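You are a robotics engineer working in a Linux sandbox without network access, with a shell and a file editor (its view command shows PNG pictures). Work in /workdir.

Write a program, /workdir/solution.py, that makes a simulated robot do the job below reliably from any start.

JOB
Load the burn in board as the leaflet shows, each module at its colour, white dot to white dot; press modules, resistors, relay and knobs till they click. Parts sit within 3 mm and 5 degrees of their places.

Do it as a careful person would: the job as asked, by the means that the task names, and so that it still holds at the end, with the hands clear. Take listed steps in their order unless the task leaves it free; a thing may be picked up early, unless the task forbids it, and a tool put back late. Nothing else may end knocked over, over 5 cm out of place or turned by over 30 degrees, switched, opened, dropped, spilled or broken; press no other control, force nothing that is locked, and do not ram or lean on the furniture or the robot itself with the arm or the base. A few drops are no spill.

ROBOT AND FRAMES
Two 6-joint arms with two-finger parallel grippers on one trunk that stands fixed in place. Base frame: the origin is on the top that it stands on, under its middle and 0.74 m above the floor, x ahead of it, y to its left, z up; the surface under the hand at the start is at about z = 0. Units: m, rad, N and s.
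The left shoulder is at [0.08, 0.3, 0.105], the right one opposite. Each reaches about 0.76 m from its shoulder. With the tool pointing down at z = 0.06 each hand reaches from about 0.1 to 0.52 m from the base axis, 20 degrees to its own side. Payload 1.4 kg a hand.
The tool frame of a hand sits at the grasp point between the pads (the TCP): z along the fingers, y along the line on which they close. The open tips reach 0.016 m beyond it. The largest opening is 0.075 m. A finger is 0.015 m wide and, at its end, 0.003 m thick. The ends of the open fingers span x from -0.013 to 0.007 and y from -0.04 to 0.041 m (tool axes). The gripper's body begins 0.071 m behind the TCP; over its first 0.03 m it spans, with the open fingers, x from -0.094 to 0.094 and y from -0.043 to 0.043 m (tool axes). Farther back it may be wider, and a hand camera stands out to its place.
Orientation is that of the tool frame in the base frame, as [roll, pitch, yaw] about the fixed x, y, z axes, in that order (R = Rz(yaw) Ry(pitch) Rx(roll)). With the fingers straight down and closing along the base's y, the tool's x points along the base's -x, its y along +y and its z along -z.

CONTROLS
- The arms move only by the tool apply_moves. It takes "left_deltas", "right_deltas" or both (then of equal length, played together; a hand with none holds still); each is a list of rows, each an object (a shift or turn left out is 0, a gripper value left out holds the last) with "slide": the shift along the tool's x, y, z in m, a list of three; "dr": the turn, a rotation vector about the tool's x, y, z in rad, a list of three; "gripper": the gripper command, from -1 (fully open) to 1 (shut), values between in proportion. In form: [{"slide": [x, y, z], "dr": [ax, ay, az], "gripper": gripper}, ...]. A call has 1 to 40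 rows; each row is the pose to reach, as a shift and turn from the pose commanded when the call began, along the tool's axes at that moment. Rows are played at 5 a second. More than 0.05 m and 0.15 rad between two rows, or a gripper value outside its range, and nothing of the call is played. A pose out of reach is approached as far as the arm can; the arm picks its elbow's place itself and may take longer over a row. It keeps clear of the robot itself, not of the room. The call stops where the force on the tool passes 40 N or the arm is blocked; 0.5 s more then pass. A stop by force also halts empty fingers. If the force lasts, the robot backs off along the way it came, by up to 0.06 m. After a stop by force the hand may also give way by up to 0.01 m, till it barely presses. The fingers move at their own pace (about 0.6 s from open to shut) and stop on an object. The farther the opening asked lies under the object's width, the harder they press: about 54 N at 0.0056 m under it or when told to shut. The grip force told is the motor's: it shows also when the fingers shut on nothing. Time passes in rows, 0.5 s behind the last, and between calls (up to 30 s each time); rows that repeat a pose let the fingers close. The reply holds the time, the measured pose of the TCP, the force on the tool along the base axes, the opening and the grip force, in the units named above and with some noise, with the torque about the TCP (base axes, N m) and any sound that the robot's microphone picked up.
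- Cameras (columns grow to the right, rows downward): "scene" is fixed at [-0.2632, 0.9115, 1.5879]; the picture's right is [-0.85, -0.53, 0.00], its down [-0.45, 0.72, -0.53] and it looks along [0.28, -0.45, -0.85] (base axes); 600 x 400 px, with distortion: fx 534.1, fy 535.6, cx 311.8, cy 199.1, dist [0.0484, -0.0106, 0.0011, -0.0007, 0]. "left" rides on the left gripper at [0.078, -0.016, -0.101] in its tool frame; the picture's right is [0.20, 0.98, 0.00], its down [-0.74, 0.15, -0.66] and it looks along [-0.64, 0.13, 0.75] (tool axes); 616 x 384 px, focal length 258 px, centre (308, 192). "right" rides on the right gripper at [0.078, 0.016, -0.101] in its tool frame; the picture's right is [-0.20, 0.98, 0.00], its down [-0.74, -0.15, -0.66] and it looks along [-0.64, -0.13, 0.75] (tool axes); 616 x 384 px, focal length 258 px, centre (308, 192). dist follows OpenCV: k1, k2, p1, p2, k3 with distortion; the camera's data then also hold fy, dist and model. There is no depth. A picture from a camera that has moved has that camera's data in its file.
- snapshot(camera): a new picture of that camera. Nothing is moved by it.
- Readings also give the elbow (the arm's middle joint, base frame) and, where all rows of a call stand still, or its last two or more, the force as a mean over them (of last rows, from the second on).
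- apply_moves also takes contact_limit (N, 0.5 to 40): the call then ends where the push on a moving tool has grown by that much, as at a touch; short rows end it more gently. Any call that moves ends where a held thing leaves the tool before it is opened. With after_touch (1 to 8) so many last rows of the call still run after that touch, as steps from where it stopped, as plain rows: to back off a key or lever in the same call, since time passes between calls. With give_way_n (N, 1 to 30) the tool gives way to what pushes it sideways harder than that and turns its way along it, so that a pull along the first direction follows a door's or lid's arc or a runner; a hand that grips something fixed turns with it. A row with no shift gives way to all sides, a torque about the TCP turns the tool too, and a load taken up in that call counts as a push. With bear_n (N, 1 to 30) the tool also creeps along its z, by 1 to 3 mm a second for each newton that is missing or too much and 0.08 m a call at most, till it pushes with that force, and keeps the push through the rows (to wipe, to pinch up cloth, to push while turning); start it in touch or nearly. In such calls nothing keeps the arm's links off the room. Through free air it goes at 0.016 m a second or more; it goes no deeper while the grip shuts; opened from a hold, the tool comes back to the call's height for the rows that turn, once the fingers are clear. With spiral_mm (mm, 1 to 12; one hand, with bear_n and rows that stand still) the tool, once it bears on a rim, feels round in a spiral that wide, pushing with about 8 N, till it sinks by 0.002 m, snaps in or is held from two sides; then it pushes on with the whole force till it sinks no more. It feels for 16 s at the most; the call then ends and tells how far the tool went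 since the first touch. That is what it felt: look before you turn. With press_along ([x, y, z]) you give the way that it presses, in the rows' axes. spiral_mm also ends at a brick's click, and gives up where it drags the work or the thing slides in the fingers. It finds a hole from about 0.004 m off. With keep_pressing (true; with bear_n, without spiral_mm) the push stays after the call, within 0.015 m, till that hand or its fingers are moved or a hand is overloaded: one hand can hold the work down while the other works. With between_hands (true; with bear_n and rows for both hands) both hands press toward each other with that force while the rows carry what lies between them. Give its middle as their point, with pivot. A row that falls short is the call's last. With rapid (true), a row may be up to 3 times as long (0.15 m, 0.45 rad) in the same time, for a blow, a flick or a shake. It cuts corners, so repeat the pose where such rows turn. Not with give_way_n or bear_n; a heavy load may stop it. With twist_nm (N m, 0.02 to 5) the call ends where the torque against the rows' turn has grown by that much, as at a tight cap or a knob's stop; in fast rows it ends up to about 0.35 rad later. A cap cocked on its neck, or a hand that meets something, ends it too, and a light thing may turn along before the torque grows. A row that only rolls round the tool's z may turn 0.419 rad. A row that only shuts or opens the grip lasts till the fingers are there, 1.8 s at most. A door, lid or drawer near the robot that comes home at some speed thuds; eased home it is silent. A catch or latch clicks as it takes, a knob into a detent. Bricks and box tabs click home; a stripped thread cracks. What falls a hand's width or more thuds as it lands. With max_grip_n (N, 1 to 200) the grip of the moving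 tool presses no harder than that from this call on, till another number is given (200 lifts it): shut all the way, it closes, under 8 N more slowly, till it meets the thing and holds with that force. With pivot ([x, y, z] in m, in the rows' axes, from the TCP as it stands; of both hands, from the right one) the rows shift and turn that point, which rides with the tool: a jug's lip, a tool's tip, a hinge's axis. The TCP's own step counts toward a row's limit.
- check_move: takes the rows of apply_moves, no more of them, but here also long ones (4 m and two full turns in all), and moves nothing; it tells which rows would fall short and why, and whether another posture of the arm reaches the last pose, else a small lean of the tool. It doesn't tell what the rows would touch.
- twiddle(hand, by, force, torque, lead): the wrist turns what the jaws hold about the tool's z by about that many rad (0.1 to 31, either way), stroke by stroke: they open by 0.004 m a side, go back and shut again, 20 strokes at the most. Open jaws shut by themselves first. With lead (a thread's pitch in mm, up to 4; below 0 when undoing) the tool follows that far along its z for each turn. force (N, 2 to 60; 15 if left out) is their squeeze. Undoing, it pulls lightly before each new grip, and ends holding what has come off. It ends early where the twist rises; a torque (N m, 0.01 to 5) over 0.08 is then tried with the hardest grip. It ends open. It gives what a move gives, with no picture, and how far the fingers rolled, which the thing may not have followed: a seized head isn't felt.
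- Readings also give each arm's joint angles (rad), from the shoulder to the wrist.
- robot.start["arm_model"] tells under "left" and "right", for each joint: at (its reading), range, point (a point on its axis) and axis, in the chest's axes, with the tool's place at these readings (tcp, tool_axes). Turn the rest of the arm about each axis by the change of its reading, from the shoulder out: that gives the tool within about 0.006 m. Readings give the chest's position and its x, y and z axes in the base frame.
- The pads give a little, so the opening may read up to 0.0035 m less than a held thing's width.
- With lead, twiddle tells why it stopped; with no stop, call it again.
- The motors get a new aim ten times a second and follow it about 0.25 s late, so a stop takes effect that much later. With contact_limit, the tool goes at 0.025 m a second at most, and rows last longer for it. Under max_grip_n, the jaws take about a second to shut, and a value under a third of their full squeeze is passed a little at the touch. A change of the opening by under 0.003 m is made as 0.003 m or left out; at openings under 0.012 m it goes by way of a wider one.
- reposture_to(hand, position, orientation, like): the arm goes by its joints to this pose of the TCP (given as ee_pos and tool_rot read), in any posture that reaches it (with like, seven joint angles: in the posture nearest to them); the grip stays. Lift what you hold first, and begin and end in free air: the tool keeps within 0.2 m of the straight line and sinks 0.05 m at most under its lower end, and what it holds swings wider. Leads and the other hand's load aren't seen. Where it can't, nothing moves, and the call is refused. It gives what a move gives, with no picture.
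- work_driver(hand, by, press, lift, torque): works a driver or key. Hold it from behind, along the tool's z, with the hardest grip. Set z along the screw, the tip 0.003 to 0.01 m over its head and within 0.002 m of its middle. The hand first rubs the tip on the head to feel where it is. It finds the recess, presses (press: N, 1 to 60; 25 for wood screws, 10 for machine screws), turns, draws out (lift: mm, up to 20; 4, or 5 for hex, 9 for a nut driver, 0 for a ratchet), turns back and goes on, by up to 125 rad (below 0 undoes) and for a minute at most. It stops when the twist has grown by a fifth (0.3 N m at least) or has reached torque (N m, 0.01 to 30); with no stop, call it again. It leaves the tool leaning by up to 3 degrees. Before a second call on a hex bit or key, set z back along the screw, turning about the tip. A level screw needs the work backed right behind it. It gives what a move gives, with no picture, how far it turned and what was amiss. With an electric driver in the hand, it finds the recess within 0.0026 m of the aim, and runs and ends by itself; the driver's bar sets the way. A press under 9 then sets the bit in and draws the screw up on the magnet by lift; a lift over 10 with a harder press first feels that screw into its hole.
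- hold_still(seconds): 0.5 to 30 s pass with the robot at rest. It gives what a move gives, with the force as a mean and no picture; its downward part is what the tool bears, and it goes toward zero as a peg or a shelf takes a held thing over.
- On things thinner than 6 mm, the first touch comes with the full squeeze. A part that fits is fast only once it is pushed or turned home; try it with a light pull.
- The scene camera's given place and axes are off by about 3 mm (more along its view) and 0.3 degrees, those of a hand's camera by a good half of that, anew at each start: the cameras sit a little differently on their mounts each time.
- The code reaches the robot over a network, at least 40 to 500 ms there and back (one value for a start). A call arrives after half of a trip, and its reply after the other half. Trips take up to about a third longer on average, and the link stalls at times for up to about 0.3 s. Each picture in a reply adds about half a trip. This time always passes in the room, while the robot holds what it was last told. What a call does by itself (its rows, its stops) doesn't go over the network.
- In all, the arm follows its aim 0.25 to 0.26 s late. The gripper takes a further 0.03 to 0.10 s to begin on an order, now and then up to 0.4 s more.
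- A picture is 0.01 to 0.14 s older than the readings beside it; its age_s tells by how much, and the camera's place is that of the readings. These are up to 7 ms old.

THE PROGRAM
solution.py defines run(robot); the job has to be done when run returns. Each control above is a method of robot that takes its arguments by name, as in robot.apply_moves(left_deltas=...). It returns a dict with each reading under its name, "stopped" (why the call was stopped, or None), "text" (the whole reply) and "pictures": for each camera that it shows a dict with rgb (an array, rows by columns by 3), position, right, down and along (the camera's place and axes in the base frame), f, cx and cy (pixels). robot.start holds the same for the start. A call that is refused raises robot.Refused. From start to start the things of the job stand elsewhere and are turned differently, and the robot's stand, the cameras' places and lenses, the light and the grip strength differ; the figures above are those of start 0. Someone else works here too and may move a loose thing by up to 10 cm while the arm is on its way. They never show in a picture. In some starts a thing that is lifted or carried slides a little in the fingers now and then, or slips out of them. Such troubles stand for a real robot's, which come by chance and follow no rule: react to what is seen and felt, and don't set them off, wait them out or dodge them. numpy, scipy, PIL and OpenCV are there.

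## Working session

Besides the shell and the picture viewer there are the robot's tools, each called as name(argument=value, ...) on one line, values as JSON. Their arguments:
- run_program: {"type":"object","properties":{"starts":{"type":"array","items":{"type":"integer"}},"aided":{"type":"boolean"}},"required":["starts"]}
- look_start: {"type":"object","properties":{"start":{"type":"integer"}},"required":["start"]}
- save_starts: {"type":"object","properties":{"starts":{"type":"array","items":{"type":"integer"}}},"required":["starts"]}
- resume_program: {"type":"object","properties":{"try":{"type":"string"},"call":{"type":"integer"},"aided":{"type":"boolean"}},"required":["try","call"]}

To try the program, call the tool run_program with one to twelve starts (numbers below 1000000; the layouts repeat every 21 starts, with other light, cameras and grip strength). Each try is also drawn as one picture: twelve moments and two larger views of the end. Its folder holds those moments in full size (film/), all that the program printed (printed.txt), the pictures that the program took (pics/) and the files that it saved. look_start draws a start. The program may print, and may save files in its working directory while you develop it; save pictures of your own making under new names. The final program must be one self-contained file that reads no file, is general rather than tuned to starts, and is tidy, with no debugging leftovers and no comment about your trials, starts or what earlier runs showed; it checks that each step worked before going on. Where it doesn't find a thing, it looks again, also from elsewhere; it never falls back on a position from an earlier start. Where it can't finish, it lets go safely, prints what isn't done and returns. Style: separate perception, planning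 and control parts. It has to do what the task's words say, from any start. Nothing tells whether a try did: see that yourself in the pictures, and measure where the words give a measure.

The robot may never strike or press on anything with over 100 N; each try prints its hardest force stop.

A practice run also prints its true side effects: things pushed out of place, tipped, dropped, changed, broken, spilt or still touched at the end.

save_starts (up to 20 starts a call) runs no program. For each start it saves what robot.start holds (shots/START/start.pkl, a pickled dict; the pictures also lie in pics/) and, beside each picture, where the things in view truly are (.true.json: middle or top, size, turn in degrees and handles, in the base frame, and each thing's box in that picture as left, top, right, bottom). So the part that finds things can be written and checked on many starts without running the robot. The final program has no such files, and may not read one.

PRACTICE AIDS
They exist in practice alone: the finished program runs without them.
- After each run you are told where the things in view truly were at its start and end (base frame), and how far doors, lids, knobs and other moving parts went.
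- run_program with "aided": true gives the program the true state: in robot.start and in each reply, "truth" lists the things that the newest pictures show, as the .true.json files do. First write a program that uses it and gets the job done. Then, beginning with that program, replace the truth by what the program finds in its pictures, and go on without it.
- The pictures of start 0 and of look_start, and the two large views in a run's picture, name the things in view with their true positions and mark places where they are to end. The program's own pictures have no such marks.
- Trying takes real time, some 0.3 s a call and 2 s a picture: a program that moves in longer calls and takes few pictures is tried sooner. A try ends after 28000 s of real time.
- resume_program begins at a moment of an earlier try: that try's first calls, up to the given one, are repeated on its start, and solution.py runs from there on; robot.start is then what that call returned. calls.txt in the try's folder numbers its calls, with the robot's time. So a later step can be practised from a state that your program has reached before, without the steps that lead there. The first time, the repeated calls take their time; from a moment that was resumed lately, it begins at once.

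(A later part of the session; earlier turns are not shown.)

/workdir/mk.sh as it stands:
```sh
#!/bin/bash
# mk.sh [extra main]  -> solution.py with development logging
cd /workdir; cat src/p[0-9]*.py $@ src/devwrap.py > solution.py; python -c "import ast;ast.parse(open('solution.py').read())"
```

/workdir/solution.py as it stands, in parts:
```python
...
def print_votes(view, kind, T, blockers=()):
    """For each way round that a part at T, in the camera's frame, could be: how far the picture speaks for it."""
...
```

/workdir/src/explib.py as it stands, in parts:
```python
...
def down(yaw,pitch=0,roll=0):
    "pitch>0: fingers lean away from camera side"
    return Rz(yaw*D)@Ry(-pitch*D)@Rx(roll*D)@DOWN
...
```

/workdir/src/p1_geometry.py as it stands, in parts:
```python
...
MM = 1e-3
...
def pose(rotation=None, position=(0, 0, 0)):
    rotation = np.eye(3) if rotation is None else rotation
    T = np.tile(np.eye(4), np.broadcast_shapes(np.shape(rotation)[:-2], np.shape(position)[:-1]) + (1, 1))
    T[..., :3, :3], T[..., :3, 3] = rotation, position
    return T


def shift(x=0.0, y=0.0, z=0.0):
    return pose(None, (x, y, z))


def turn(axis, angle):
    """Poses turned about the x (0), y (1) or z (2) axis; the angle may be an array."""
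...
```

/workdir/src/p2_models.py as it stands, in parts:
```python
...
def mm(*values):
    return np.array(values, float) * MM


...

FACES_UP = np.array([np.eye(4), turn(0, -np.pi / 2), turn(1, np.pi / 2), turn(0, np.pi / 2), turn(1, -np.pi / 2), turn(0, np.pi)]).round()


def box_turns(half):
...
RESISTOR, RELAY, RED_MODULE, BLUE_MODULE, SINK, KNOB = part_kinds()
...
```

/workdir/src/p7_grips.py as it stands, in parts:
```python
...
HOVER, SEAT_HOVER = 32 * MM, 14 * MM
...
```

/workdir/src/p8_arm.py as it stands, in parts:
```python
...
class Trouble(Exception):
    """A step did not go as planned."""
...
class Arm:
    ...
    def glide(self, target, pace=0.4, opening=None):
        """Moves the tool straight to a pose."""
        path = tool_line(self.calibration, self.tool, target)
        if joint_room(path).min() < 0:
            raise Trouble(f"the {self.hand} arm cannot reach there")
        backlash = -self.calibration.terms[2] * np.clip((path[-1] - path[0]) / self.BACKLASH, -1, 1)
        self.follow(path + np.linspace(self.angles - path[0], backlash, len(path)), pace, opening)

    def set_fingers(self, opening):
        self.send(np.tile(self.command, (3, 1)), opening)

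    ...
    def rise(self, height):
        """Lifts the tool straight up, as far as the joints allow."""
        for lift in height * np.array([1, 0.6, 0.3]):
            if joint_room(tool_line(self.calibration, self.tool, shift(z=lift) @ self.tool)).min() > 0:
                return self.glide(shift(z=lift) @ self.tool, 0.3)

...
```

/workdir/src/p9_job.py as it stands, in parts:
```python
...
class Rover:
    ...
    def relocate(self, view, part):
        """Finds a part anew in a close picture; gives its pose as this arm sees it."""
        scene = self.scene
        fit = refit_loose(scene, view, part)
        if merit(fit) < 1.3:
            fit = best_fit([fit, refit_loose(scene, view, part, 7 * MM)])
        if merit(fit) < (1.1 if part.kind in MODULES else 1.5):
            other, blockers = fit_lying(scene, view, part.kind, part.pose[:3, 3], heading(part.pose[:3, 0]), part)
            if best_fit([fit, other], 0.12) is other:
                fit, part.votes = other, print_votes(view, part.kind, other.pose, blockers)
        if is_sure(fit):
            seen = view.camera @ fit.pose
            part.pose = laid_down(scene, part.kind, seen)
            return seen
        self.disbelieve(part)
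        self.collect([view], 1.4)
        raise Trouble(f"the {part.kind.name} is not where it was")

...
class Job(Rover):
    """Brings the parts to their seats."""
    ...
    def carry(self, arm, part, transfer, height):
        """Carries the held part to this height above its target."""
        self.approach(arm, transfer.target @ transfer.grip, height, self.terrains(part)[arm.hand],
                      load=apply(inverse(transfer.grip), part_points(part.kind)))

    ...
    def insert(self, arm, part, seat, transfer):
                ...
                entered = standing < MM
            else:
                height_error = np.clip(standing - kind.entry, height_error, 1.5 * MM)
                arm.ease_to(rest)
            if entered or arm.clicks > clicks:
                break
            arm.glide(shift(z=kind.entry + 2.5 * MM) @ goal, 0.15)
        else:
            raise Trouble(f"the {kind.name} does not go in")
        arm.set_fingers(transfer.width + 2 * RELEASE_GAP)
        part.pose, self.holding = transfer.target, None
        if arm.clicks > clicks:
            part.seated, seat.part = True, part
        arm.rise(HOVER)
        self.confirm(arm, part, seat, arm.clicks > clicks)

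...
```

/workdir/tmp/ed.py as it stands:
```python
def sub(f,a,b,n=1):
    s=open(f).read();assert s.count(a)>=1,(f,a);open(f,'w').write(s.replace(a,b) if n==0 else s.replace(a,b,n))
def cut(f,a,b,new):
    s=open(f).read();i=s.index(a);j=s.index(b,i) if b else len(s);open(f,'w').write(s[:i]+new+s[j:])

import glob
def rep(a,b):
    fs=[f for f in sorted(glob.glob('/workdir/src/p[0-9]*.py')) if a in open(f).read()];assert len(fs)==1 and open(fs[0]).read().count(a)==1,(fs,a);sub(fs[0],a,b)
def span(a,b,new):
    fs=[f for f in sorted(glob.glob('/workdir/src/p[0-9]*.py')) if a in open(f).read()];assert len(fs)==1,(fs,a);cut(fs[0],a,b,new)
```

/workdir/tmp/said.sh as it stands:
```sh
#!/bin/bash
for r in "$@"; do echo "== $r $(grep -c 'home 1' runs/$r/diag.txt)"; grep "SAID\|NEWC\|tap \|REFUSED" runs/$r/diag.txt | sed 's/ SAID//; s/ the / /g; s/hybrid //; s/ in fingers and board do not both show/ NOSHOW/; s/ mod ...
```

```bash
cd /workdir && sed -n 135,445p src/p5b_parts.py
```

```text
        size = int(max(np.linalg.norm(rows[:, :2], axis=1).max() for rows in patches.values()) / self.CELL) + 2
        layers = [(self.evidence(colour, height + z), rows[rows[:, 2].round(2) == z])
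                  for colour, rows in patches.items() for z in np.unique(rows[:, 2].round(2))]
        best, best_yaw = -np.inf, 0.0
        for yaw in yaws:
            score = 0
            for seen, rows in layers:
                kernel = np.zeros((2 * size + 1, 2 * size + 1), np.float32)
                cells = np.round(apply(turn(2, yaw), rows[:, :3])[:, :2] / self.CELL).astype(int) + size
                np.add.at(kernel, tuple(cells.T), rows[:, 6])
                score = score + cv2.filter2D(seen, -1, kernel, borderType=cv2.BORDER_CONSTANT)
            best, best_yaw = np.maximum(best, score), np.where(score > best, yaw, best_yaw)
        return best / sum(np.abs(rows[:, 6]).sum() for _, rows in layers), best_yaw

    def best_match(self, shape, yaws, least):
        score, yaw = self.matches(shape, yaws)
        cell = np.unravel_index(score.argmax(), score.shape)
        return planar(*self.grid[cell][:2], yaw[cell]) if score[cell] > least else None

    def peaks(self, score, least, apart):
        """The cells where a score is greatest within some distance, the best first."""
        size = 2 * int(apart / self.CELL) + 1
        cells = np.argwhere((score >= cv2.dilate(score, np.ones((size, size)))) & (score > least))
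        return sorted(map(tuple, cells), key=lambda cell: -score[cell])

    def best_views(self, points, count):
        merit = np.array([self.detail(view, points).mean() * (self.detail(view, points) > 0).mean() ** 2 for view in self.views])
        return [self.views[k] for k in np.argsort(-merit)[:count] if merit[k] > 0.2]


def solids_round(scene, view):
    """The robot's own solids and the leaflet, in the base frame, as they stood for a view."""
    shapes = [(STAND, np.eye(4)), (arm_shape(view.hand, view.angles, False), np.eye(4))]
    shapes += [(arm_shape(hand, angles), np.eye(4)) for hand, angles in view.others.items()]
    shapes += [(LEAFLET, scene.leaflet)] if scene.leaflet is not None else []
    return np.concatenate([moved_planes(shape.planes, T) for shape, T in shapes])


def level_doubt(T, across, up, tilt, yaw):
    """Independent errors of a pose along the base's axes, as moves in its own frame."""
    return np.kron(np.eye(2), T[:3, :3].T) @ np.diag([across, across, up, tilt, tilt, yaw])


def fit_part(view, kind, guess, root, blockers=None):
    """Fits a part near a guess in the camera's frame; root holds the guess's errors as columns."""
    prior, fits = np.linalg.inv(root @ root.T + 1e-10 * np.eye(6)), []
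    starts = [(search_pose(view, kind.shape, guess, root), (3, 2, 1.5, 1.5)), (guess, (5, 4, 3, 2, 1.5, 1.5))]
    if kind is SINK:
        starts += [(T @ shift(y=y), reaches) for T, reaches in starts for y in mm(-9, -4.5, 4.5, 9)]
    for start, reaches in starts:
        fit = fit_edges(view, kind.shape, start, prior, blockers, reaches, anchor=guess)
        score, shown = colour_score(view, kind.shape, fit.pose[None])
        fit.area = max(shown[0], 30)
        fit.match = score[0] / fit.area
        fits.append(fit)
    return best_fit(fits)


def resting(kind, faces, point, support, yaws):
    """Poses of a part that lies at a point with one of these faces up."""
    tops = np.abs(faces[:, 2, :3]) @ kind.half
    return (pose(None, np.c_[np.tile(point[:2], (len(tops), 1)), support + tops])[:, None] @ turn(2, yaws) @ faces[:, None]).reshape(-1, 4, 4)


def tumbled(kind, flat, ground, count=6000):
    """Poses round these flat ones, most of them aslant, each of which rests on the ground."""
    rng = np.random.default_rng(0)
    poses = flat[rng.integers(len(flat), size=count)]
    turns = rng.standard_normal((count, 3)) * rng.choice((0.2, 1, 1), (count, 1)) * (0.3, 0.3, 0.1) / length_of(kind) ** 0.5
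    poses[:, :3, :3] = Rotation.from_rotvec(turns).as_matrix() @ poses[:, :3, :3]
    poses[:, :2, 3] += rng.standard_normal((count, 2)) * 5 * MM
    points = apply(poses, part_points(kind)[::1 + len(part_points(kind)) // 200])
    poses[:, 2, 3] += (ground.height(points) - points[..., 2]).max(1)
    return poses


def length_of(kind):
    """How many times longer than a module a part is, at least 1."""
    return max(kind.half.max() / (20 * MM), 1.0)


def fit_likeliest(view, kind, poses, blockers):
    """Fits a part from those of many poses that match the picture's colours best."""
    local = inverse(view.camera) @ poses
    score = np.concatenate([colour_score(view, kind.shape, local[k:k + 250], 1.5)[0] for k in range(0, len(local), 250)])
    fits = []
    while len(fits) < 5 and np.isfinite(score.max()):
        k = score.argmax()
        root = level_doubt(poses[k], 3 * MM, 3 * MM, 0.1 / length_of(kind), 0.15 / length_of(kind))
        fits.append(fit_part(view, kind, local[k], root, blockers))
        alike = poses[k] @ kind.same_look
        score[(alike[:, 2, :3] @ poses[:, 2, :3].T).max(0) > 0.8] -= 0.2 * abs(score[k])
        score[gap(alike[:, None], poses)[1].min(0) < 0.45 / length_of(kind)] = -np.inf
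    return best_fit(fits)


def fit_lying(scene, view, kind, point, yaw, without=None):
    """Fits a part that shows within a centimetre or so of a point: flat or, on an edge or after a fall, aslant."""
    things, sight = scene.things(without), point - view.camera[:3, 3]
    blockers = scene.blockers(view, pose(None, point), kind.half.max() * 2, things)
    offsets = pose(None, mm(*itertools.product((-8, -4, 0, 4, 8), (-8, -4, 0, 4, 8), (0,))))
    yaws = yaw + np.arange(0, 360, 360 if kind is SINK else 15) * DEG
    flat = (offsets[:, None] @ resting(kind, kind.lies, point, scene.support(point), yaws)).reshape(-1, 4, 4)
    flat[:, :2, 3] += np.outer(flat[:, 2, 3] - point[2], sight[:2] / min(sight[2], -0.05))
    fit = fit_likeliest(view, kind, flat, blockers)
    if merit(fit) < 1.5 and (scene.surveyed or scene.is_uneven(point + np.c_[circle(0, 0, kind.half.max() + 15 * MM, 8), np.zeros(8)])):
        fit = best_fit([fit, fit_likeliest(view, kind, tumbled(kind, flat, Terrain(things)), blockers)], 0.1)
    return fit, blockers


def merit(fit):
    return fit.quality + fit.match


def best_fit(fits, head_start=0.0):
    """The best of rival fits in one picture, where explaining more of it counts; the first may get a head start."""
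    area = max(fit.area for fit in fits)
    return max(fits, key=lambda fit: fit.quality + fit.match * fit.area / area + head_start * (fit is fits[0]))


def is_traced(fit):
    """Whether a part's edges show where it is expected; in the hand's shade its colours may not."""
    return fit.quality > 0.5 and fit.count >= 10


def is_sure(fit):
    return is_traced(fit) and merit(fit) > 0.6


def distance_to(part, point):
    return np.linalg.norm(np.maximum(np.abs(apply(inverse(part.pose), point)) - part.kind.half, 0))


def overlaps(part, other):
    """Whether two parts claim the same room."""
    core = np.clip(part_points(other.kind), 4 * MM - other.kind.half, other.kind.half - 4 * MM)
    return (np.abs(apply(inverse(part.pose) @ other.pose, core)) < part.kind.half).all(1).any()


def credit(scene, kind, fit, point):
    """How far a fit speaks for a part at a new place: little else is so coloured, but much is black or white."""
    doubts = sum(other is kind and np.linalg.norm((place - point)[:2]) < 0.02 for other, place in scene.phantoms)
    if kind.colour not in ("black", "white"):
        return merit(fit) + 0.35 - 0.25 * doubts
    return merit(fit) - 0.25 * (doubts + (scene.support(point) > MAT_TOP))


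def rivals(scene, kind):
    """The known parts at whose place none of this kind can be; what was taken for a resistor may be a piece of a larger part."""
    return [part for part in scene.parts if part.seated or part.kind is not RESISTOR or kind not in (SINK, *MODULES)]


def without_parts(view, parts):
    """A view whose colour maps leave out these parts."""
    view = copy.copy(view)
    view.free = view.free.copy()
    for part in parts:
        for corners in part.kind.shape.hulls:
            local = apply(inverse(view.camera) @ part.pose, corners)
            if local[:, 2].min() > 0.03:
                view.cover(local + 2 * MM * unit(local - local.mean(0)))
    return view


def candidates(scene, top, kind, on_board, plain=False):
    """Places on the bench or the board where the colours hint at a part of this kind, or plainly show one.

    Each comes with a yaw, the likeliest first.
    """
    height = on_board * (BOARD_TOP + (20 * MM if kind in (SINK, KNOB) else 10 * MM)) + kind.half.min() * (1 if kind is SINK else 1.5)
    if kind is SINK:
        score, yaws = top.matches(kind.shape, np.arange(0, 180, 2) * DEG, height)
        cells = top.peaks(score, 0.2 if plain else -0.1, 0.02)
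    else:
        seen, size = top.evidence(kind.colour, height, -1.0), np.median(kind.half) / top.CELL
        if kind in MODULES:
            seen = cv2.morphologyEx(seen, cv2.MORPH_CLOSE, cv2.getStructuringElement(cv2.MORPH_ELLIPSE, (9, 9)))
        score = cv2.GaussianBlur(seen, (0, 0), 0.75 * size) - cv2.GaussianBlur(seen, (0, 0), 2.2 * size)
        cells, yaws = top.peaks(score, 0.5 if plain else 0.2, 0.012), 0 * score
    for cell in cells:
        point = top.grid[cell] + height * UP
        x, y, _ = point - scene.bench[:3, 3]
        if point[0] > 0.03 and x < BENCH_BACK and abs(y) < BENCH_SIDE - 0.02 and (scene.support(point) > MAT_TOP) == on_board:
            if all(distance_to(part, point) > 3 * MM for part in rivals(scene, kind)):
                yield point, yaws[cell]


def parts_at(scene, top, kind, places, wanted):
    """Loose parts of a kind, not known yet, that lie at some of these places, the surest first."""
    found, kept = [], []
    for point, yaw in places:
        for view in top.best_views(point + mm((0, 0, 10), (15, 0, -4), (-15, 0, -4), (0, 15, -4), (0, -15, -4)), 2):
            fit, _ = fit_lying(scene, view, kind, point, yaw)
            if is_sure(fit):
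                found.append(Part(kind, laid_down(scene, kind, view.camera @ fit.pose), credit(scene, kind, fit, point)))
        kept = []
        for part in sorted(found, key=lambda part: -part.merit):
            if not any(overlaps(part, other) for other in rivals(scene, kind) + kept):
                kept.append(part)
        if sum(part.merit > 1.55 for part in kept) >= wanted:
            break
    return kept[:wanted]


def find_parts(scene, views, kind, wanted):
    """Missing parts of a kind, wherever the pictures show them."""
    alike = [part for part in rivals(scene, kind) if kind.colour in part.kind.shape.patches]
    top = TopView(scene, [without_parts(view, alike) for view in views])
    places = list(itertools.islice(candidates(scene, top, kind, False), wanted + (12 if kind is SINK else 5)))
    places += itertools.islice(candidates(scene, top, kind, True), 4 if scene.surveyed else 0)
    return parts_at(scene, top, kind, places, wanted)


def find_newcomers(scene, view, kind, near):
    """Parts of a kind that a close picture plainly shows round a point, where none is known."""
    top = TopView(scene, [without_parts(view, scene.parts)], near)
    places = [(point, yaw) for point, yaw in candidates(scene, top, kind, False, True)
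              if np.linalg.norm((point - near)[:2]) < 0.07 + kind.half.max()]
    return [part for part in parts_at(scene, top, kind, places[:2], 1)
            if part.merit > 1.4 and not any(overlaps(part, other) for other in scene.parts)
            and part.pose[2, 3] - np.abs(levelled(part.pose)[2, :3]) @ kind.half < MAT_TOP + 3 * MM]


def legibility(view, face, lettering, cell=0.25 * MM):
    """How much better a print, at a pose in the camera's frame, reads this way round than upside down."""
    sheet = np.zeros((80, 400), np.uint8)
    cv2.putText(sheet, lettering.text, (10, 60), cv2.FONT_HERSHEY_SIMPLEX, 2, 255, 7)
    left, top, width, height = cv2.boundingRect(sheet)
    size = np.round(2 * lettering.half / cell).astype(int)
    ink = cv2.resize(sheet[top:top + height, left:left + width], tuple(size), interpolation=cv2.INTER_AREA)
    along, across = np.meshgrid(*((np.arange(count) - (count - 1) / 2) * cell for count in size + (36, 24)))
    uv = view.pixels(apply(face, np.stack([along, -across, 0 * along], -1)))
    seen = sample(view.rgb, uv)[..., :2].sum(-1)
    seen = cv2.morphologyEx(seen, cv2.MORPH_CLOSE, np.ones((25, 1))) - seen
    blur = 1 / np.linalg.norm([uv[0, 1] - uv[0, 0], uv[1, 0] - uv[0, 0]], axis=1)
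    ink = cv2.GaussianBlur(np.pad(ink, 8).astype(np.float32), (0, 0), sigmaX=blur[0], sigmaY=blur[1])
    seen, ink = (image - cv2.GaussianBlur(image, (0, 0), 5) for image in (seen, ink))
    upright, inverted = (cv2.matchTemplate(seen, ink[8:-8, 8:-8][::way, ::way].copy(), cv2.TM_CCOEFF_NORMED).max()
                         for way in (1, -1))
    return (upright - inverted) * ramp(max(upright, inverted), 0.55, 0.75)


def print_votes(view, kind, T, blockers=()):
    """For each way round that a part at T, in the camera's frame, could be: how far the picture speaks for it."""
    votes, lettering = np.zeros(len(kind.same_look)), kind.lettering
    if lettering is None:
        return votes
    along, across = np.meshgrid(np.linspace(-1, 1, 21), (-2.3, -1.9, -0.5, 0, 0.5, 1.9, 2.3))
    points = np.c_[along.ravel() * lettering.half[0], across.ravel() * lettering.half[1], 0 * along.ravel()]
    for (k, way), use in itertools.product(enumerate(kind.same_look), kind.same_use):
        face = T @ (way @ use) @ lettering.frame
        local = apply(face, points)
        facing = -face[:3, 2] @ unit(face[:3, 3])
        shown = (view.open_to(local) & ~hidden(local, np.zeros(3), blockers)).reshape(along.shape).all(0)
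        if facing > 0.25 and shown.mean() > 0.4:
            rows = sample(view.rgb, view.pixels(local)).sum(1).reshape(along.shape)[:, shown].mean(1)
            darkness = 1 - rows[2:5].mean() / min(rows[:2].mean(), rows[5:].mean())
            detail = view.focal[0] * MM / np.linalg.norm(face[:3, 3]) * facing
            vote = np.clip(darkness / 0.04 - 1, -1, 2)
            if vote > 0 and shown.mean() > 0.7:
                vote += 5 * legibility(view, face, lettering)
            votes[k] += vote * ramp(detail, 0.25, 0.9) * shown.mean()
    return votes


def refit_loose(scene, view, part, doubt=3 * MM):
    """Fits a loose part near where it is thought to be; gives the fit, with its pose in the camera's frame."""
    blockers = scene.blockers(view, part.pose, part.kind.half.max() * 1.5, scene.things(part))
    corners = apply(part.pose, np.array(list(itertools.product((-1, 1), repeat=3))) * (part.kind.half + 4 * MM))
    uneven, long = scene.is_uneven(corners) or gap(part.pose, levelled(part.pose))[1] > 0.05, length_of(part.kind)
    root = level_doubt(part.pose, doubt, 3 * MM if uneven else 1.5 * MM, (0.12 if uneven else 0.012) / long ** 0.5, doubt / (40 * MM) / long)
    fit = fit_part(view, part.kind, inverse(view.camera) @ part.pose, root, blockers)
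    if is_sure(fit):
        part.votes = part.votes + print_votes(view, part.kind, fit.pose, blockers)
    return fit


def laid_down(scene, kind, T):
    """The pose of a part that lies flat on what is under it, if T is nearly that; else T."""
    flat = levelled(T)
    flat[2, 3] = scene.support(T[:3, 3]) + np.abs(flat[2, :3]) @ kind.half
    return flat if flat[2, 3] < BOARD_TOP + 5 * MM and gap(flat, T)[0] < 4 * MM and gap(flat, T)[1] * kind.half.max() < 1.5 * MM else T


def fit_held(view, kind, held):
    """Fits a part between the fingers; held is its likely pose in the tool's frame."""
    fits = []
    for slide in (1, 3):
        pivot = apply(inverse(held), (0, 0, 10 * MM))
        swing = 0.03 if kind is SINK else 0.06
        doubt = np.diag([1.5 * MM * slide, 0.7 * MM, 1.5 * MM * slide, 0.01, swing * slide, 0.01])
        root = adjoint(pose(held[:3, :3].T, pivot)) @ doubt
        fits.append(fit_part(view, kind, inverse(view.mount) @ held, root))
        if merit(fits[-1]) > 1.3:
            break
    return best_fit(fits)


def fit_loaded_board(scene, view, blockers=None):
    """Fits the board, with what sits on it, near where it is thought to be."""
    shape, guess = scene.loaded_board(), inverse(view.camera) @ scene.board
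    fit = search_board(view, shape, guess, 1, blockers)
    return fit if board_is_sure(fit) else search_board(view, shape, guess, 4, blockers)


def fit_seated(scene, view, part, board):
    """Fits a part at its seat; board is the board's pose in the camera's frame."""
    placed = board @ inverse(scene.board)
    things = [(BOARD, scene.board)] + [(other.kind.shape, other.pose) for other in scene.parts if other.seated and other is not part]
    blockers = np.concatenate([moved_planes(shape.planes, placed @ T) for shape, T in things])
    return fit_part(view, part.kind, placed @ part.pose, level_doubt(part.pose, 0.5 * MM, 3 * MM, 0.4 * MM / part.kind.half.max(), 0.01), blockers)
```

```bash
cd /workdir && grep -l "knob.*slipped" runs/01[3-8]*/diag.txt; for f in $(grep -l "knob.*slipped" runs/01[3-8]*/diag.txt); do grep -B3 -A12 "knob.*slipped" $f | cut -c1-200; done; cat src/exp7.py; sed -n 98,133p src/p7_grips.py
```

```text
runs/017_start42/diag.txt
4562 SAID knob 3: the knob in the fingers and the board do not both show
4563    call apply_moves {'stopped': 'stopped in row 11 (left hand): the held thing left the tool; the commanded pose is now the measured one'}
4563   down at 0.225 0.050
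4563 SAID knob 3: the part has slipped from the left hand
4569   search knob -> 4
4579  pick knob left at 0.210 0.059 0.010 tilt 40>40 w16 cost 3.4 final 0 l0.87+0.7
4584   down at 0.345 0.310 h0.46+0.6
4593  pick knob left at 0.342 0.310 0.014 tilt 15>15 w16 cost 1.7 final 1 l0.87+0.6
4600   lined up h0.33+0.9 B0.72/697 h0.37+0.6 B0.75/751 h0.29+0.7 B0.75/807
4600 SAID knob 3: the knob in the fingers and the board do not both show
4605   down at 0.225 0.050 h0.29+0.7
4614  pick knob left at 0.223 0.053 0.009 tilt 15>15 w16 cost 1.5 final 1 l0.92+0.5
4621   lined up h0.41+0.6 B0.75/692 h0.39+0.7 B0.75/736 h0.48+0.7 B0.74/781
4621 SAID knob 3: the knob in the fingers and the board do not both show
4626   down at 0.225 0.050 h0.35+0.6
4635  pick knob left at 0.229 0.054 0.009 tilt 15>15 w16 cost 1.6 final 1 l0.88+0.6


# ---- experiment: let parts go over the board ----
_DROPS = {'resistor 2': (-20, -45, 25), 'relay 1': (-30, -40, 25), 'module 3': (15, -25, 30), 'module 6': (-20, 30, 30), 'heat sink 2': (8, 14, 10), 'knob 1': (25, -30, 20), 'knob 3': (-70, -80, 50)}
_insert0 = Job.insert
def _insert1(self, arm, part, seat, transfer):
    name = 'module %d' % (self.seats.index(seat) - 4) if seat.kind in MODULES else seat.name
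    if name in _DROPS:
        off = self.scene.board[:3, :3] @ mm(*_DROPS.pop(name))
        self.carry(arm, part, transfer, part.kind.entry + SEAT_HOVER)
        arm.glide(shift(z=off[2]) @ arm.tool)
        arm.glide(shift(*off[:2]) @ arm.tool)
        arm.set_fingers(transfer.width + 25 * MM)
        arm.set_fingers(0.0)
        raise Slip('let go for practice')
    return _insert0(self, arm, part, seat, transfer)
Job.insert = _insert1
    """Finds the cheapest chain of up to four transfers that brings a part to one of its goal poses.

    The places are the part's pose, the goals and poses at free spots. A table holds the price of each
    grip of each arm at each place; the room round the hand is checked only for chains that look best.
    """

    def __init__(self, arms, terrains, kind, source, goals):
        self.arms, self.terrains, self.kind, self.grips = [arms[hand] for hand in HANDS], terrains, kind, grips_of(kind)
        self.source, self.places, self.prices = source, goals, self.first_prices(goals, pressing=True)
        self.at_goal = np.arange(len(goals))
        self.at_source = self.add_places(source @ turn(2, heading(source[2])) @ kind.same_use if kind is KNOB else source[None])
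        self.leaning = self.tipped = np.zeros(0, int)
        self.gaps, self.skews = {}, {}

    def add_places(self, places):
        """Adds places to the table and gives their numbers."""
        self.places = np.concatenate([self.places, places])
        self.prices = np.concatenate([self.prices, self.first_prices(places)])
        return np.arange(len(self.places) - len(places), len(self.places))

    def first_prices(self, places, pressing=False):
        """Prices by posture alone, for each place, arm, direction and depth."""
        grips, prices, cleared = self.grips, [], {}
        floor = self.kind.entry if pressing and self.kind not in (SINK, KNOB) else 0.0
        for T in places:
            key = tuple(T[2, :3].round(3))
            if key not in cleared:
                cleared[key] = grips.off_the_floor(T, floor) & np.isfinite(grips.costs)
            prices.append(np.where(cleared[key], 0, np.inf))
        prices = np.array(prices, np.float32).reshape(-1, 1, *grips.costs.shape).repeat(2, axis=1)
        place, direction = np.nonzero(np.isfinite(prices[:, 0]).any(-1))
        tools = places[place] @ grips.poses[direction, len(DEPTHS) // 2]
        tilt = np.arccos(np.clip(-tools[:, 2, 2], -1, 1)) / DEG
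        tilt_price = np.where(tilt < 42, np.square(tilt / 37) + 3 * ramp(tilt, 20, 42), np.inf) if pressing else np.square(tilt / 100)
        above = shift(z=self.kind.entry + SEAT_HOVER if pressing else HOVER) @ tools
        for k, arm in enumerate(self.arms):
```

```bash
cd /workdir && PYTHONPATH=tmp python - <<'E'
from ed import *
rep('''turn(1, -np.pi / 2), turn(0, np.pi)]).round()
''','''turn(1, -np.pi / 2), turn(0, np.pi)]).round()
OVER = FACES_UP[-1]
''')
rep('''        else:
            raise Trouble(f"the {kind.name} does not go in")
''','''        else:
            if kind is KNOB:
                # Its two ends look alike, so one that takes no post is taken to be upside down.
                self.holding = arm, part, replace(transfer, grip=OVER @ transfer.grip, source=transfer.source @ OVER)
            raise Trouble(f"the {kind.name} does not go in")
''')
rep('''                fit, part.votes = other, print_votes(view, part.kind, other.pose, blockers)
''','''                fit, part.votes = other, print_votes(view, part.kind, other.pose, blockers)
            if part.kind is KNOB and (view.camera @ fit.pose)[:3, 2] @ part.pose[:3, 2] < 0:
                fit.pose = fit.pose @ OVER
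''')
E
cat > src/exp8.py <<'E'


# ---- experiment: sinks and knobs only, knobs let go from a height ----
_DROPS = {'knob 1': (-60, -150, 70), 'knob 2': (40, 30, 60), 'knob 3': (-30, 170, 110), 'knob 4': (-90, 0, 40)}
_insert0 = Job.insert
def _insert1(self, arm, part, seat, transfer):
    if seat.name in _DROPS:
        off = mm(*_DROPS.pop(seat.name))
        if seat.name in ('knob 1', 'knob 3'): off[1] = abs(off[1]) * np.sign(transfer.target[1, 3] - self.scene.board[1, 3]) * 0.5
        self.carry(arm, part, transfer, part.kind.entry + SEAT_HOVER)
        with contextlib.suppress(Trouble):
            arm.rise(off[2])
            arm.glide(shift(*off[:2]) @ arm.tool)
            arm.glide(arm.tool @ turn(1, 0.35))
        arm.set_fingers(transfer.width + 25 * MM)
        arm.set_fingers(0.0)
        raise Trouble('let go for practice')
    return _insert0(self, arm, part, seat, transfer)
Job.insert = _insert1
_fill0 = Job.fill
Job.fill = lambda self, seat: _fill0(self, seat) if seat.kind in (SINK, KNOB) else None
E
./mk.sh src/exp8.py; python tmp/undef.py; grep -n "class Fit" -A12 src/p4_vision.py
```

```text
undefined set()
unused []
write-only attributes {'chain'}
unknown attributes set()
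129:class Fit:
130-    pose: np.ndarray
131-    quality: float
132-    count: int
133-    information: np.ndarray
134-    match: float = 0.0
135-    area: float = 1.0
136-
137-
138-def fit_edges(view, shape, T, prior, blockers=None, reaches=(3, 2, 1.5), anchor=None):
139-    """Refines a shape's pose in the camera's frame until its edges lie on the picture's.
140-
141-    prior is the information matrix of the anchor pose, for moves in the shape's own frame.
```

run_program(starts=[51,52,53,54], aided=true)

```text
start 51: the program ran to its end; ended at 3140 s after 1806 calls; force stops 0; side effects: none; picture: runs/019_start51/film.png
truly, at the start (base frame, m): heat sink middle [0.38, -0.219, 0.011], turned 0.0 degrees; heat sink middle [0.263, -0.439, 0.011], turned -130.0 degrees; red hybrid module middle [0.312, 0.337, 0.009], turned -102.0 degrees; blue hybrid module middle [0.285, 0.167, 0.015], turned -90.0 degrees; blue hybrid module middle [0.386, 0.256, 0.015], turned 168.0 degrees; red hybrid module middle [0.426, 0.195, 0.015], turned -46.0 degrees; blue hybrid module middle [0.488, 0.144, 0.015], turned -94.0 degrees; red hybrid module middle [0.551, 0.322, 0.009], turned 7.0 degrees; blue hybrid module middle [0.325, 0.226, 0.015], turned -165.0 degrees; red hybrid module middle [0.348, 0.167, 0.015], turned -90.0 degrees; load resistor middle [0.479, 0.101, 0.006], turned 24.0 degrees; load resistor middle [0.1, 0.05, 0.006], turned 44.0 degrees; load resistor middle [0.203, 0.154, 0.006], turned -5.0 degrees; load resistor middle [0.345, 0.387, 0.006], turned 74.0 degrees; push knob middle [0.216, 0.075, 0.009], turned 33.0 degrees; push knob middle [0.623, -0.332, 0.009], turned -48.0 degrees
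truly, at the end (base frame, m): heat sink middle [0.362, -0.029, 0.051], turned 90.0 degrees; heat sink middle [0.294, -0.029, 0.051], turned -90.0 degrees; red hybrid module middle [0.312, 0.337, 0.009], turned -102.0 degrees; blue hybrid module middle [0.285, 0.168, 0.015], turned -90.0 degrees; blue hybrid module middle [0.386, 0.256, 0.015], turned 168.0 degrees; red hybrid module middle [0.426, 0.195, 0.015], turned -46.0 degrees; blue hybrid module middle [0.488, 0.144, 0.015], turned -94.0 degrees; red hybrid module middle [0.551, 0.322, 0.009], turned 7.0 degrees; blue hybrid module middle [0.325, 0.226, 0.015], turned -165.0 degrees; red hybrid module middle [0.348, 0.169, 0.015], turned -87.0 degrees; load resistor middle [0.479, 0.101, 0.006], turned 24.0 degrees; load resistor middle [0.1, 0.05, 0.006], turned 44.0 degrees; load resistor middle [0.203, 0.154, 0.006], turned -5.0 degrees; load resistor middle [0.345, 0.387, 0.006], turned 74.0 degrees; push knob middle [0.311, -0.141, 0.028], turned -150.0 degrees; push knob middle [0.362, -0.138, 0.056], turned -20.0 degrees
calls 1806 pics 264 sim 3140 cpu 234 {'moves': 20, 'tries': 118, 'taps': 0, 'searches': 14} said 26 ['knob 1: let go for practice', 'knob 1: the knob does not go in', 'knob 2: the knob cannot be reached'] ['not done: resistor 1, resistor 2, resistor 3, resistor 4, relay 1, blu']

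start 52: the program ran to its end; ended at 4260 s after 2088 calls; force stops 0; side effects: none; picture: runs/019_start52/film.png
truly, at the start (base frame, m): heat sink middle [0.264, -0.104, 0.011], turned -9.0 degrees; heat sink middle [0.459, -0.36, 0.011], turned -166.0 degrees; red hybrid module middle [0.338, 0.319, 0.015], turned -93.0 degrees; blue hybrid module middle [0.272, 0.264, 0.015], turned -93.0 degrees; blue hybrid module middle [0.401, 0.315, 0.015], turned 87.0 degrees; red hybrid module middle [0.427, 0.255, 0.015], turned -175.0 degrees; blue hybrid module middle [0.478, 0.255, 0.015], turned -91.0 degrees; red hybrid module middle [0.594, 0.365, 0.009], turned -4.0 degrees; blue hybrid module middle [0.272, 0.403, 0.015], turned -5.0 degrees; red hybrid module middle [0.335, 0.261, 0.015], turned -93.0 degrees; load resistor middle [0.341, 0.466, 0.006], turned -86.0 degrees; load resistor middle [0.464, 0.336, 0.012], turned 178.0 degrees; load resistor middle [0.547, 0.424, 0.006], turned 121.0 degrees; load resistor middle [0.204, 0.498, 0.006], turned 155.0 degrees; push knob middle [0.324, -0.209, 0.009], turned -1.0 degrees; push knob middle [0.21, -0.244, 0.009], turned -33.0 degrees
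truly, at the end (base frame, m): heat sink middle [0.362, 0.071, 0.051], turned -90.0 degrees; heat sink middle [0.294, 0.07, 0.051], turned -90.0 degrees; red hybrid module middle [0.338, 0.318, 0.015], turned -93.0 degrees; blue hybrid module middle [0.272, 0.263, 0.015], turned -93.0 degrees; blue hybrid module middle [0.401, 0.315, 0.015], turned 87.0 degrees; red hybrid module middle [0.427, 0.254, 0.015], turned -175.0 degrees; blue hybrid module middle [0.478, 0.255, 0.015], turned -91.0 degrees; red hybrid module middle [0.594, 0.365, 0.009], turned -4.0 degrees; blue hybrid module middle [0.272, 0.402, 0.015], turned -5.0 degrees; red hybrid module middle [0.335, 0.255, 0.015], turned -92.0 degrees; load resistor middle [0.341, 0.466, 0.006], turned -86.0 degrees; load resistor middle [0.464, 0.335, 0.012], turned 178.0 degrees; load resistor middle [0.547, 0.424, 0.006], turned 121.0 degrees; load resistor middle [0.204, 0.498, 0.006], turned 155.0 degrees; push knob middle [0.362, 0.178, 0.056], turned -87.0 degrees; push knob middle [0.143, -0.128, 0.009], turned -37.0 degrees
calls 2088 pics 354 sim 4259 cpu 390 {'moves': 22, 'tries': 119, 'taps': 0, 'searches': 11} said 23 ['knob 1: let go for practice', 'knob 2: let go for practice', 'knob 3: let go for practice'] ['not done: resistor 1, resistor 2, resistor 3, resistor 4, relay 1, blu']

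start 53: the program ran to its end; ended at 2496 s after 1396 calls; force stops 0; side effects: none; picture: runs/019_start53/film.png
truly, at the start (base frame, m): heat sink middle [0.186, -0.157, 0.011], turned -69.0 degrees; heat sink middle [0.291, -0.361, 0.011], turned 168.0 degrees; red hybrid module middle [0.348, 0.225, 0.015], turned -90.0 degrees; blue hybrid module middle [0.189, 0.179, 0.009], turned -148.0 degrees; blue hybrid module middle [0.429, 0.229, 0.015], turned -3.0 degrees; red hybrid module middle [0.441, 0.156, 0.015], turned -126.0 degrees; blue hybrid module middle [0.499, 0.108, 0.009], turned -11.0 degrees; red hybrid module middle [0.5, 0.203, 0.015], turned 10.0 degrees; blue hybrid module middle [0.294, 0.296, 0.015], turned 37.0 degrees; red hybrid module middle [0.348, 0.167, 0.015], turned -90.0 degrees; load resistor middle [0.185, 0.107, 0.006], turned 40.0 degrees; load resistor middle [0.424, 0.349, 0.006], turned -68.0 degrees; load resistor middle [0.553, 0.331, 0.006], turned 157.0 degrees; load resistor middle [0.469, -0.037, 0.006], turned -110.0 degrees; push knob middle [0.334, -0.286, 0.009], turned -152.0 degrees; push knob middle [0.541, -0.287, 0.009], turned 137.0 degrees
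truly, at the end (base frame, m): heat sink middle [0.362, -0.031, 0.051], turned -90.0 degrees; heat sink middle [0.294, -0.029, 0.051], turned -90.0 degrees; blue hybrid module middle [0.189, 0.179, 0.009], turned -148.0 degrees; blue hybrid module middle [0.429, 0.229, 0.015], turned -4.0 degrees; red hybrid module middle [0.15, -0.016, 0.009], turned 89.0 degrees; red hybrid module middle [0.348, 0.167, 0.015], turned -90.0 degrees; load resistor middle [0.185, 0.107, 0.006], turned 40.0 degrees; load resistor middle [0.424, 0.349, 0.006], turned -68.0 degrees; load resistor middle [0.553, 0.331, 0.006], turned 157.0 degrees; load resistor middle [0.469, -0.037, 0.006], turned -110.0 degrees; push knob middle [0.221, -0.081, 0.009], turned 95.0 degrees; push knob middle [0.318, -0.136, 0.029], turned 101.0 degrees; push knob middle [0.362, -0.138, 0.056], turned 174.0 degrees; relay middle [0.461, -0.244, 0.011], turned 145.0 degrees; green banana plug middle [0.156, 0.493, 0.006], turned 0.0 degrees; yellow banana plug middle [0.118, 0.493, 0.006], turned 0.0 degrees
calls 1396 pics 236 sim 2496 cpu 234 {'moves': 17, 'tries': 92, 'taps': 0, 'searches': 13} said 22 ['knob 1: let go for practice', 'knob 1: the part has slipped from the left hand', 'knob 2: let go for practice'] ['not done: resistor 1, resistor 2, resistor 3, resistor 4, relay 1, blu']

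start 54: the program ran to its end; ended at 1587 s after 651 calls; force stops 0; side effects: none; picture: runs/019_start54/film.png
truly, at the start (base frame, m): heat sink middle [0.474, -0.205, 0.011], turned -100.0 degrees; heat sink middle [0.213, -0.319, 0.011], turned 95.0 degrees; red hybrid module middle [0.357, 0.225, 0.015], turned 98.0 degrees; blue hybrid module middle [0.187, 0.038, 0.009], turned -85.0 degrees; blue hybrid module middle [0.411, 0.175, 0.015], turned 90.0 degrees; red hybrid module middle [0.411, 0.117, 0.015], turned -90.0 degrees; blue hybrid module middle [0.471, 0.076, 0.012], turned -27.0 degrees; red hybrid module middle [0.519, 0.169, 0.012], turned -65.0 degrees; blue hybrid module middle [0.155, 0.097, 0.009], turned -151.0 degrees; red hybrid module middle [0.307, 0.126, 0.015], turned 158.0 degrees; load resistor middle [0.193, 0.177, 0.006], turned -12.0 degrees; load resistor middle [0.284, 0.23, 0.012], turned -29.0 degrees; load resistor middle [0.467, -0.046, 0.006], turned 121.0 degrees; load resistor middle [0.41, 0.263, 0.011], turned 121.0 degrees; push knob middle [0.413, -0.346, 0.009], turned -60.0 degrees; push knob middle [0.313, -0.368, 0.009], turned 18.0 degrees
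truly, at the end (base frame, m): heat sink middle [0.362, -0.079, 0.051], turned -90.0 degrees; heat sink middle [0.294, -0.081, 0.051], turned -90.0 degrees; red hybrid module middle [0.357, 0.225, 0.015], turned 98.0 degrees; blue hybrid module middle [0.187, 0.036, 0.009], turned -82.0 degrees; blue hybrid module middle [0.411, 0.175, 0.015], turned 90.0 degrees; red hybrid module middle [0.411, 0.117, 0.015], turned -90.0 degrees; blue hybrid module middle [0.471, 0.076, 0.012], turned -27.0 degrees; red hybrid module middle [0.519, 0.169, 0.012], turned -65.0 degrees; blue hybrid module middle [0.154, 0.098, 0.009], turned -151.0 degrees; red hybrid module middle [0.307, 0.126, 0.015], turned 158.0 degrees; load resistor middle [0.193, 0.177, 0.006], turned -12.0 degrees; load resistor middle [0.284, 0.23, 0.012], turned -29.0 degrees; load resistor middle [0.467, -0.046, 0.006], turned 121.0 degrees; load resistor middle [0.41, 0.263, 0.011], turned 121.0 degrees; push knob middle [0.294, -0.188, 0.056], turned 146.0 degrees; push knob middle [0.362, -0.188, 0.056], turned 24.0 degrees
calls 651 pics 195 sim 1587 cpu 224 {'moves': 14, 'tries': 9, 'taps': 0, 'searches': 7} said 9 ['knob 1: let go for practice', 'knob 2: let go for practice', 'knob 2: the knob is not where it was'] ['not done: resistor 1, resistor 2, resistor 3, resistor 4, relay 1, blu']
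```

```bash
cd /workdir; for s in 51 52 53 54; do echo == $s; grep -v "lined up\|heat sink\|survey\|call apply" runs/019_start$s/diag.txt | sed 's/ SAID//; s/ the / /g; s/pick knob/P/; s/down at/D/; s/ cost/ c/; s/ final/ f/; s/let go for practice/DROP/; s/ tilt / t/; s/ w16//; s/  */ /g; s/0\.\([0-9][0-9][0-9]\)/\1/g' | cut -c1-70 | paste -sd'|' | cut -c1-2600; done
```

```text
== 51
141 P left at 232 075 009 t0>0 c 1.5 f 1 l0.84+0.8|147 knob 1: DROP|151 search knob -> 4|162 P left at 418 129 007 t5>5 c 5.4 f 0 l0.71+0.9|167 D 465 260 h0.55+0.8|174 P left at 465 259 014 t35>45 c 3.3 f 0 l0.73+0.7|179 D 465 260 h0.68+0.9|186 P left at 465 262 015 t5>5 c 1.5 f 1 l0.83+0.3 l0.84+0.3|343 knob 1: knob does not go in|348 D 465 260 h0.81+0.8|348 no plan knob [467 0.26 015]|357 P right at 464 -311 009 t15>15 c 1.9 f 1 l0.70+0.7|377 knob 1: clicked 1 home 1|387 P right at 631 -334 008 t35>35 c 5.1 f 0 l0.38+0.6 l0.52+0.6|392 D 285 -250 h0.36+0.9|394 no plan knob [ 286 -257 009]|394 knob 2: knob cannot be reached|395 no plan knob [ 286 -257 009]|395 no plan knob [467 0.26 015]|397 no plan knob [ 514 -452 009]|397 knob 2: knob cannot be reached|398 no plan knob [ 514 -452 009]|398 no plan knob [ 286 -257 009]|398 no plan knob [467 0.26 015]|398 no plan knob [467 0.26 015]|398 no plan knob [467 0.26 015]|398 no plan knob [467 0.26 015]|398 no plan knob [467 0.26 015]|398 no plan knob [467 0.26 015]|398 no plan knob [467 0.26 015]|398 no plan knob [467 0.26 015]|398 no plan knob [467 0.26 015]|398 no plan knob [467 0.26 015]|398 no plan knob [467 0.26 015]|398 knob 2: no knob is found within reach|404 search knob -> 2 l0.18+0.3 l0.21+0.4 l0.47+0.7 l0.56+0.7|412 P left at 466 257 015 t20>20 c 2.2 f 1 l0.82+0.4 l0.82+0.4|417 knob 2: DROP|422 search knob -> 2|429 P right at 287 -256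 009 t0>0 c 1.5 f 1 l0.83+0.7|440 pressed 1 steps|442 knob 2: clicked 1 home 1|454 search knob -> 3|464 P right at 513 -450 008 t20>20 c 1.8 f 1 l0.73+0.7|468 knob 3: DROP|473 search knob -> 3|482 P left at 270 120 008 t47>35 c 4.8 f 0 l0.71+0.9|487 D 265 410 h0.45+0.9|496 P left at 265 407 009 t0>0 c 1.5 f 1 l0.88+0.8|630 knob 3: knob does not go in|635 D 200 020 h0.91+0.8|635 no plan knob [0.2 0.02 009]|635 no plan knob [0.2 0.02 009]|635 no plan knob [0.2 0.02 009]|635 no plan knob [0.2 0.02 009]|635 no plan knob [0.2 0.02 009]|635 knob 3: no knob is found within reach|640 search knob -> 3|648 P left at 201 021 010 t0>0 c 1.5 f 1 l0.87+0.7|774 knob 3: knob does not go in|780 D 200 020 h0.87+0.8|780 no plan knob [203 0.02 009]|780 no plan knob [203 0.02 009]|780 no plan knob [203 0.02 009]|780 no plan knob [203 0.02 009]|780 no plan knob [203 0.02 009]|780 knob 3: no knob is found within reach|785 search knob -> 3|788 knob 4: knob is not where it was|820 search knob -> 4 l0.00-1.0 l0.00-1.0|826 knob 4: knob is not where it was|829 knob 4: knob is not where it was|872 search knob -> 4 l0.27-0.1 l0.28-0.1 l0.13-0.2 l0.28+0.9 l0.03-1.0|872 no plan knob [ 407 -026 047]|880 
== 52
310 P left at 493 -003 009 t15>15 c 2.1 f 1 l0.69+0.7|315 knob 1: DROP|319 search knob -> 4|325 P left at 313 250 015 t0>0 c 1.9 f 1 l0.78+0.5 l0.79+0.5|336 pressed 1 steps|338 knob 1: clicked 1 home 1|348 P right at 215 -245 009 t0>0 c 1.5 f 1 l0.78+0.7|352 knob 2: DROP|356 search knob -> 4|367 P right at 359 -059 025 t48>35 c 4.1 f 0 l0.53+0.9|372 D 155 -130 h0.63+0.8|379 P right at 156 -134 009 t0>0 c 1.4 f 1 l0.81+0.7|392 pressed 1 steps|394 knob 2: clicked 1 home 1|400 P right at 332 -212 009 t20>20 c 2.4 f 1 l0.81+0.8|403 knob 3: DROP|446 search knob -> 4|446 no plan knob [ 341 -009 0.04 ]|448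 knob 3: right arm fell short: row 20 (row 20: arm would meet robot|449 no plan knob [ 341 -009 0.04 ]|458 P right at 137 -267 009 t30>30 c 5.6 f 0 l0.93+0.8|463 D 155 -130 h0.73+0.8|463 no plan knob [ 341 -009 0.04 ]|475 P left at 158 -130 010 t0>0 c 1.3 f 1 l0.70+0.7|615 knob 3: knob does not go in|620 D 230 020 h0.72+0.8|620 no plan knob [ 341 -009 0.04 ]|620 no plan knob [234 022 009]|620 no plan knob [ 341 -009 0.04 ]|620 no plan knob [234 022 009]|620 knob 3: no knob is found within reach|625 search knob -> 3|634 P left at 231 022 009 t0>0 c 1.5 f 1 l0.78+0.7|771 knob 3: knob does not go in|776 D 380 365 h0.70+0.7|776 no plan knob [381 365 015]|776 no plan knob [381 365 015]|776 no plan knob [381 365 015]|776 no plan knob [381 365 015]|776 no plan knob [381 365 015]|776 no plan knob [381 365 015]|776 no plan knob [381 365 015]|776 no plan knob [381 365 015]|776 no plan knob [381 365 015]|776 no plan knob [381 365 015]|776 no plan knob [381 365 015]|776 knob 4: no knob is found within reach|819 search knob -> 3|828 P left at 381 364 015 t0>0 c 1.5 f 1 l0.75+0.4 l0.75+0.4|834 knob 4: DROP|839 search knob -> 3|842 knob 4: knob is not where it was|878 search knob -> 3 l0.12+0.4 l0.49+0.9|881 knob 4: knob is not where it was|943 search knob -> 3 l0.43+0.9 l0.41+0.9|952 P right at 111 -191 008 t33>30 c 5.6 f 0 l0.75+0.9|957 D 155 -130 h0.83+0.9|963 P right at 157 -128 008 t45>35 c 3.3 f 0 l0.86+0.8|968 D 155 -130 h0.93+0.8|979 P right at 158 -129 009 t0>0 c 1.3 f 1 l0.88+0.7 l0.88+0.7|1194 knob 4: knob does not go in|1199 D 380 -160 h0.97+0.8|1199 no plan knob [ 0.38 -0.16 009]|1199 no plan knob [ 0.38 -0.16 009]|1199 knob 3: no knob is found within reach|1204 search knob -> 3|1216 P right at 381 -158 009 t0>0 c 2.9 f 0 l0.88+0.8|1221 D 155 -010 h0.77+0.8|1231 P left at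 157 -014 010 t0>0 c 1.3 f 1 l0.66+0.7|1268 pressed 4 steps|1293 pressed 4 steps|1296 knob 3: clicked 0 home 0 B0.70/433 s0.11-0.0|1296 knob 3: knob is not home|1307 P left at 297 184 054 t17>15
== 53
170 P right at 557 -258 009 t20>20 c 2.1 f 1 l0.64+0.9|175 knob 1: DROP|180 search knob -> 4|186 P left at 363 145 008 t15>0 c 6.2 f 0 l0.76+0.9|187 D 215 075|187 knob 1: part has slipped from left hand|192 search knob -> 4|192 no plan knob [422 154 008]|204 P right at 351 -270 008 t20>20 c 2.0 f 1 l0.83+0.9|218 pressed 1 steps|220 knob 1: clicked 1 home 1|229 P right at 480 -302 009 t0>0 c 1.5 f 1 l0.81+0.8|233 knob 2: DROP|288 search knob -> 3|298 P right at 387 -425 009 t0>0 c 1.5 f 1 l0.81+0.8|320 pressed 1 steps|322 knob 2: clicked 1 home 1|322 no plan knob [422 154 008]|329 pick red module left at 434 178 014 t0>0 w40 c 2.0 f 1 l0.92+0.5|332 D 155 -010 h0.76+0.3|332 knob 3: part has slipped from left hand|340 search red module -> 4|343 knob 3: knob is not where it was|348 search knob -> 3 l0.49+0.8|356 P left at 422 155 008 t40>40 c 4.9 f 0 l0.66+0.5 l0.69+0.5|361 D 375 290 h0.84+0.6|367 P left at 374 290 015 t0>0 c 1.5 f 1 l0.86+0.4 l0.86+0.4|372 knob 3: DROP|376 search knob -> 3|384 P left at 263 180 015 t0>0 c 1.5 f 1 l0.85+0.6|535 knob 3: knob does not go in|541 D 200 050 h0.88+0.8|541 no plan knob [201 052 009]|541 no plan knob [201 052 009]|541 no plan knob [201 052 009]|541 no plan knob [201 052 009]|541 no plan knob [201 052 009]|541 knob 3: no knob is found within reach|546 search knob -> 3|555 P right at 202 055 010 t0>0 c 1.3 f 1 l0.65+0.9|560 knob 4: DROP|564 search knob -> 3|573 P right at 212 -121 009 t0>0 c 1.5 f 1 l0.82+0.9|691 knob 4: knob does not go in|696 D 390 -210 h0.75+0.9|696 no plan knob [ 0.39 -209 009]|696 no plan knob [ 0.39 -209 009]|696 knob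 4: no knob is found within reach|702 search knob -> 4|704 knob 4: knob is not where it was|713 P right at 390 -212 009 t5>5 c 1.4 f 1 l0.21-0.1 l0.42-0.1 l0.86+0|854 knob 4: knob does not go in|859 D 225 -065 h0.71+0.9|859 no plan knob [ 225 -066 009]|859 no plan knob [ 461 -0.13 008]|859 no plan knob [ 225 -066 009]|859 no plan knob [ 225 -066 009]|859 no plan knob [ 461 -0.13 008]|859 no plan knob [ 461 -0.13 008]|859 knob 3: no knob is found within reach|869 search knob -> 4|871 knob 3: knob is not where it was|931 search knob -> 3 l0.46+0.6 l0.46+0.6|942 P left at 225 -070 009 t0>0 c 1.5 f 1 l0.83+0.9|1082 knob 3: knob does not go in|1088 D 200 050 h0.79+0.8|1088 no plan knob [201 055 009]|1088 no plan knob [201 055 009]|1088 no plan knob [201 055 009]|1088 no plan knob [201 055 009]|1088 no plan knob [201 055 009]|1088 knob 3: no knob is found within reach|1093 search knob -> 3|1103 P right at 198 059 010 t0>0 c 1.3 f 1 l0.64+0.9|1233 knob 4: knob does not go in|1238 D 225 -06
== 54
117 P right at 366 -264 009 t5>5 c 1.6 f 1 l0.82+0.6|123 knob 1: DROP|167 search knob -> 4|177 P right at 152 081 010 t45>35 c 4.7 f 0 l0.17-0.1 l0.00+0.6|182 D 155 -130 h0.74+0.8|194 P left at 154 -137 009 t5>5 c 1.4 f 1 l0.70+0.8|213 pressed 1 steps|215 knob 1: clicked 1 home 1|225 P right at 413 -336 008 t0>0 c 1.5 f 1 l0.84+0.6|229 knob 2: DROP|284 search knob -> 4|287 knob 2: knob is not where it was|349 search knob -> 4 l0.40+0.8 l0.41+0.8|355 knob 2: knob is not where it was|415 search knob -> 3 l0.17-0.1 l0.28+0.6 l0.13-0.9 l0.14-0.7|422 P right at 315 -360 009 t0>0 c 1.5 f 1 l0.88+0.6|433 pressed 1 steps|435 knob 2: clicked 1 home 1|441 P right at 320 -282 009 t0>0 c 1.5 f 1 l0.87+0.7|445 knob 3: DROP|463 search knob -> 3|465 knob 3: left arm fell short: stopped in row 23 (left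 hand): arm wa|468 knob 3: left arm fell short: row 9 (row 9: arm would meet robot's |482 P right at 094 -167 008 t30>30 c 5.7 f 0 l0.59+0.7|487 D 260 -415 h0.68+0.9|503 P right at 259 -415 008 t35>45 c 3.2 f 0 l0.60+0.8 l0.19+0.7 l0.20|508 D 260 -415 h0.60+0.9|517 P right at 257 -415 009 t0>0 c 1.5 f 1 l0.85+0.7|530 pressed 1 steps|532 knob 3: clicked 1 home 1|570 search knob -> 4|577 P right at 350 -124 069 t37>45 c 3.4 f 0 l0.70+0.9|582 D 375 -380 h0.50+0.9|588 P right at 373 -381 009 t0>0 c 1.5 f 1 l0.85+0.6|593 knob 4: DROP|597 search knob -> 4|605 P right at 204 -177 010 t0>0 c 1.5 f 1 l0.88+0.7|648 pressed 1 steps|650 knob 4: clicked 1 home 1|651 not done: resistor 1, resistor 2, resistor 3, resistor 4, relay 1,
```

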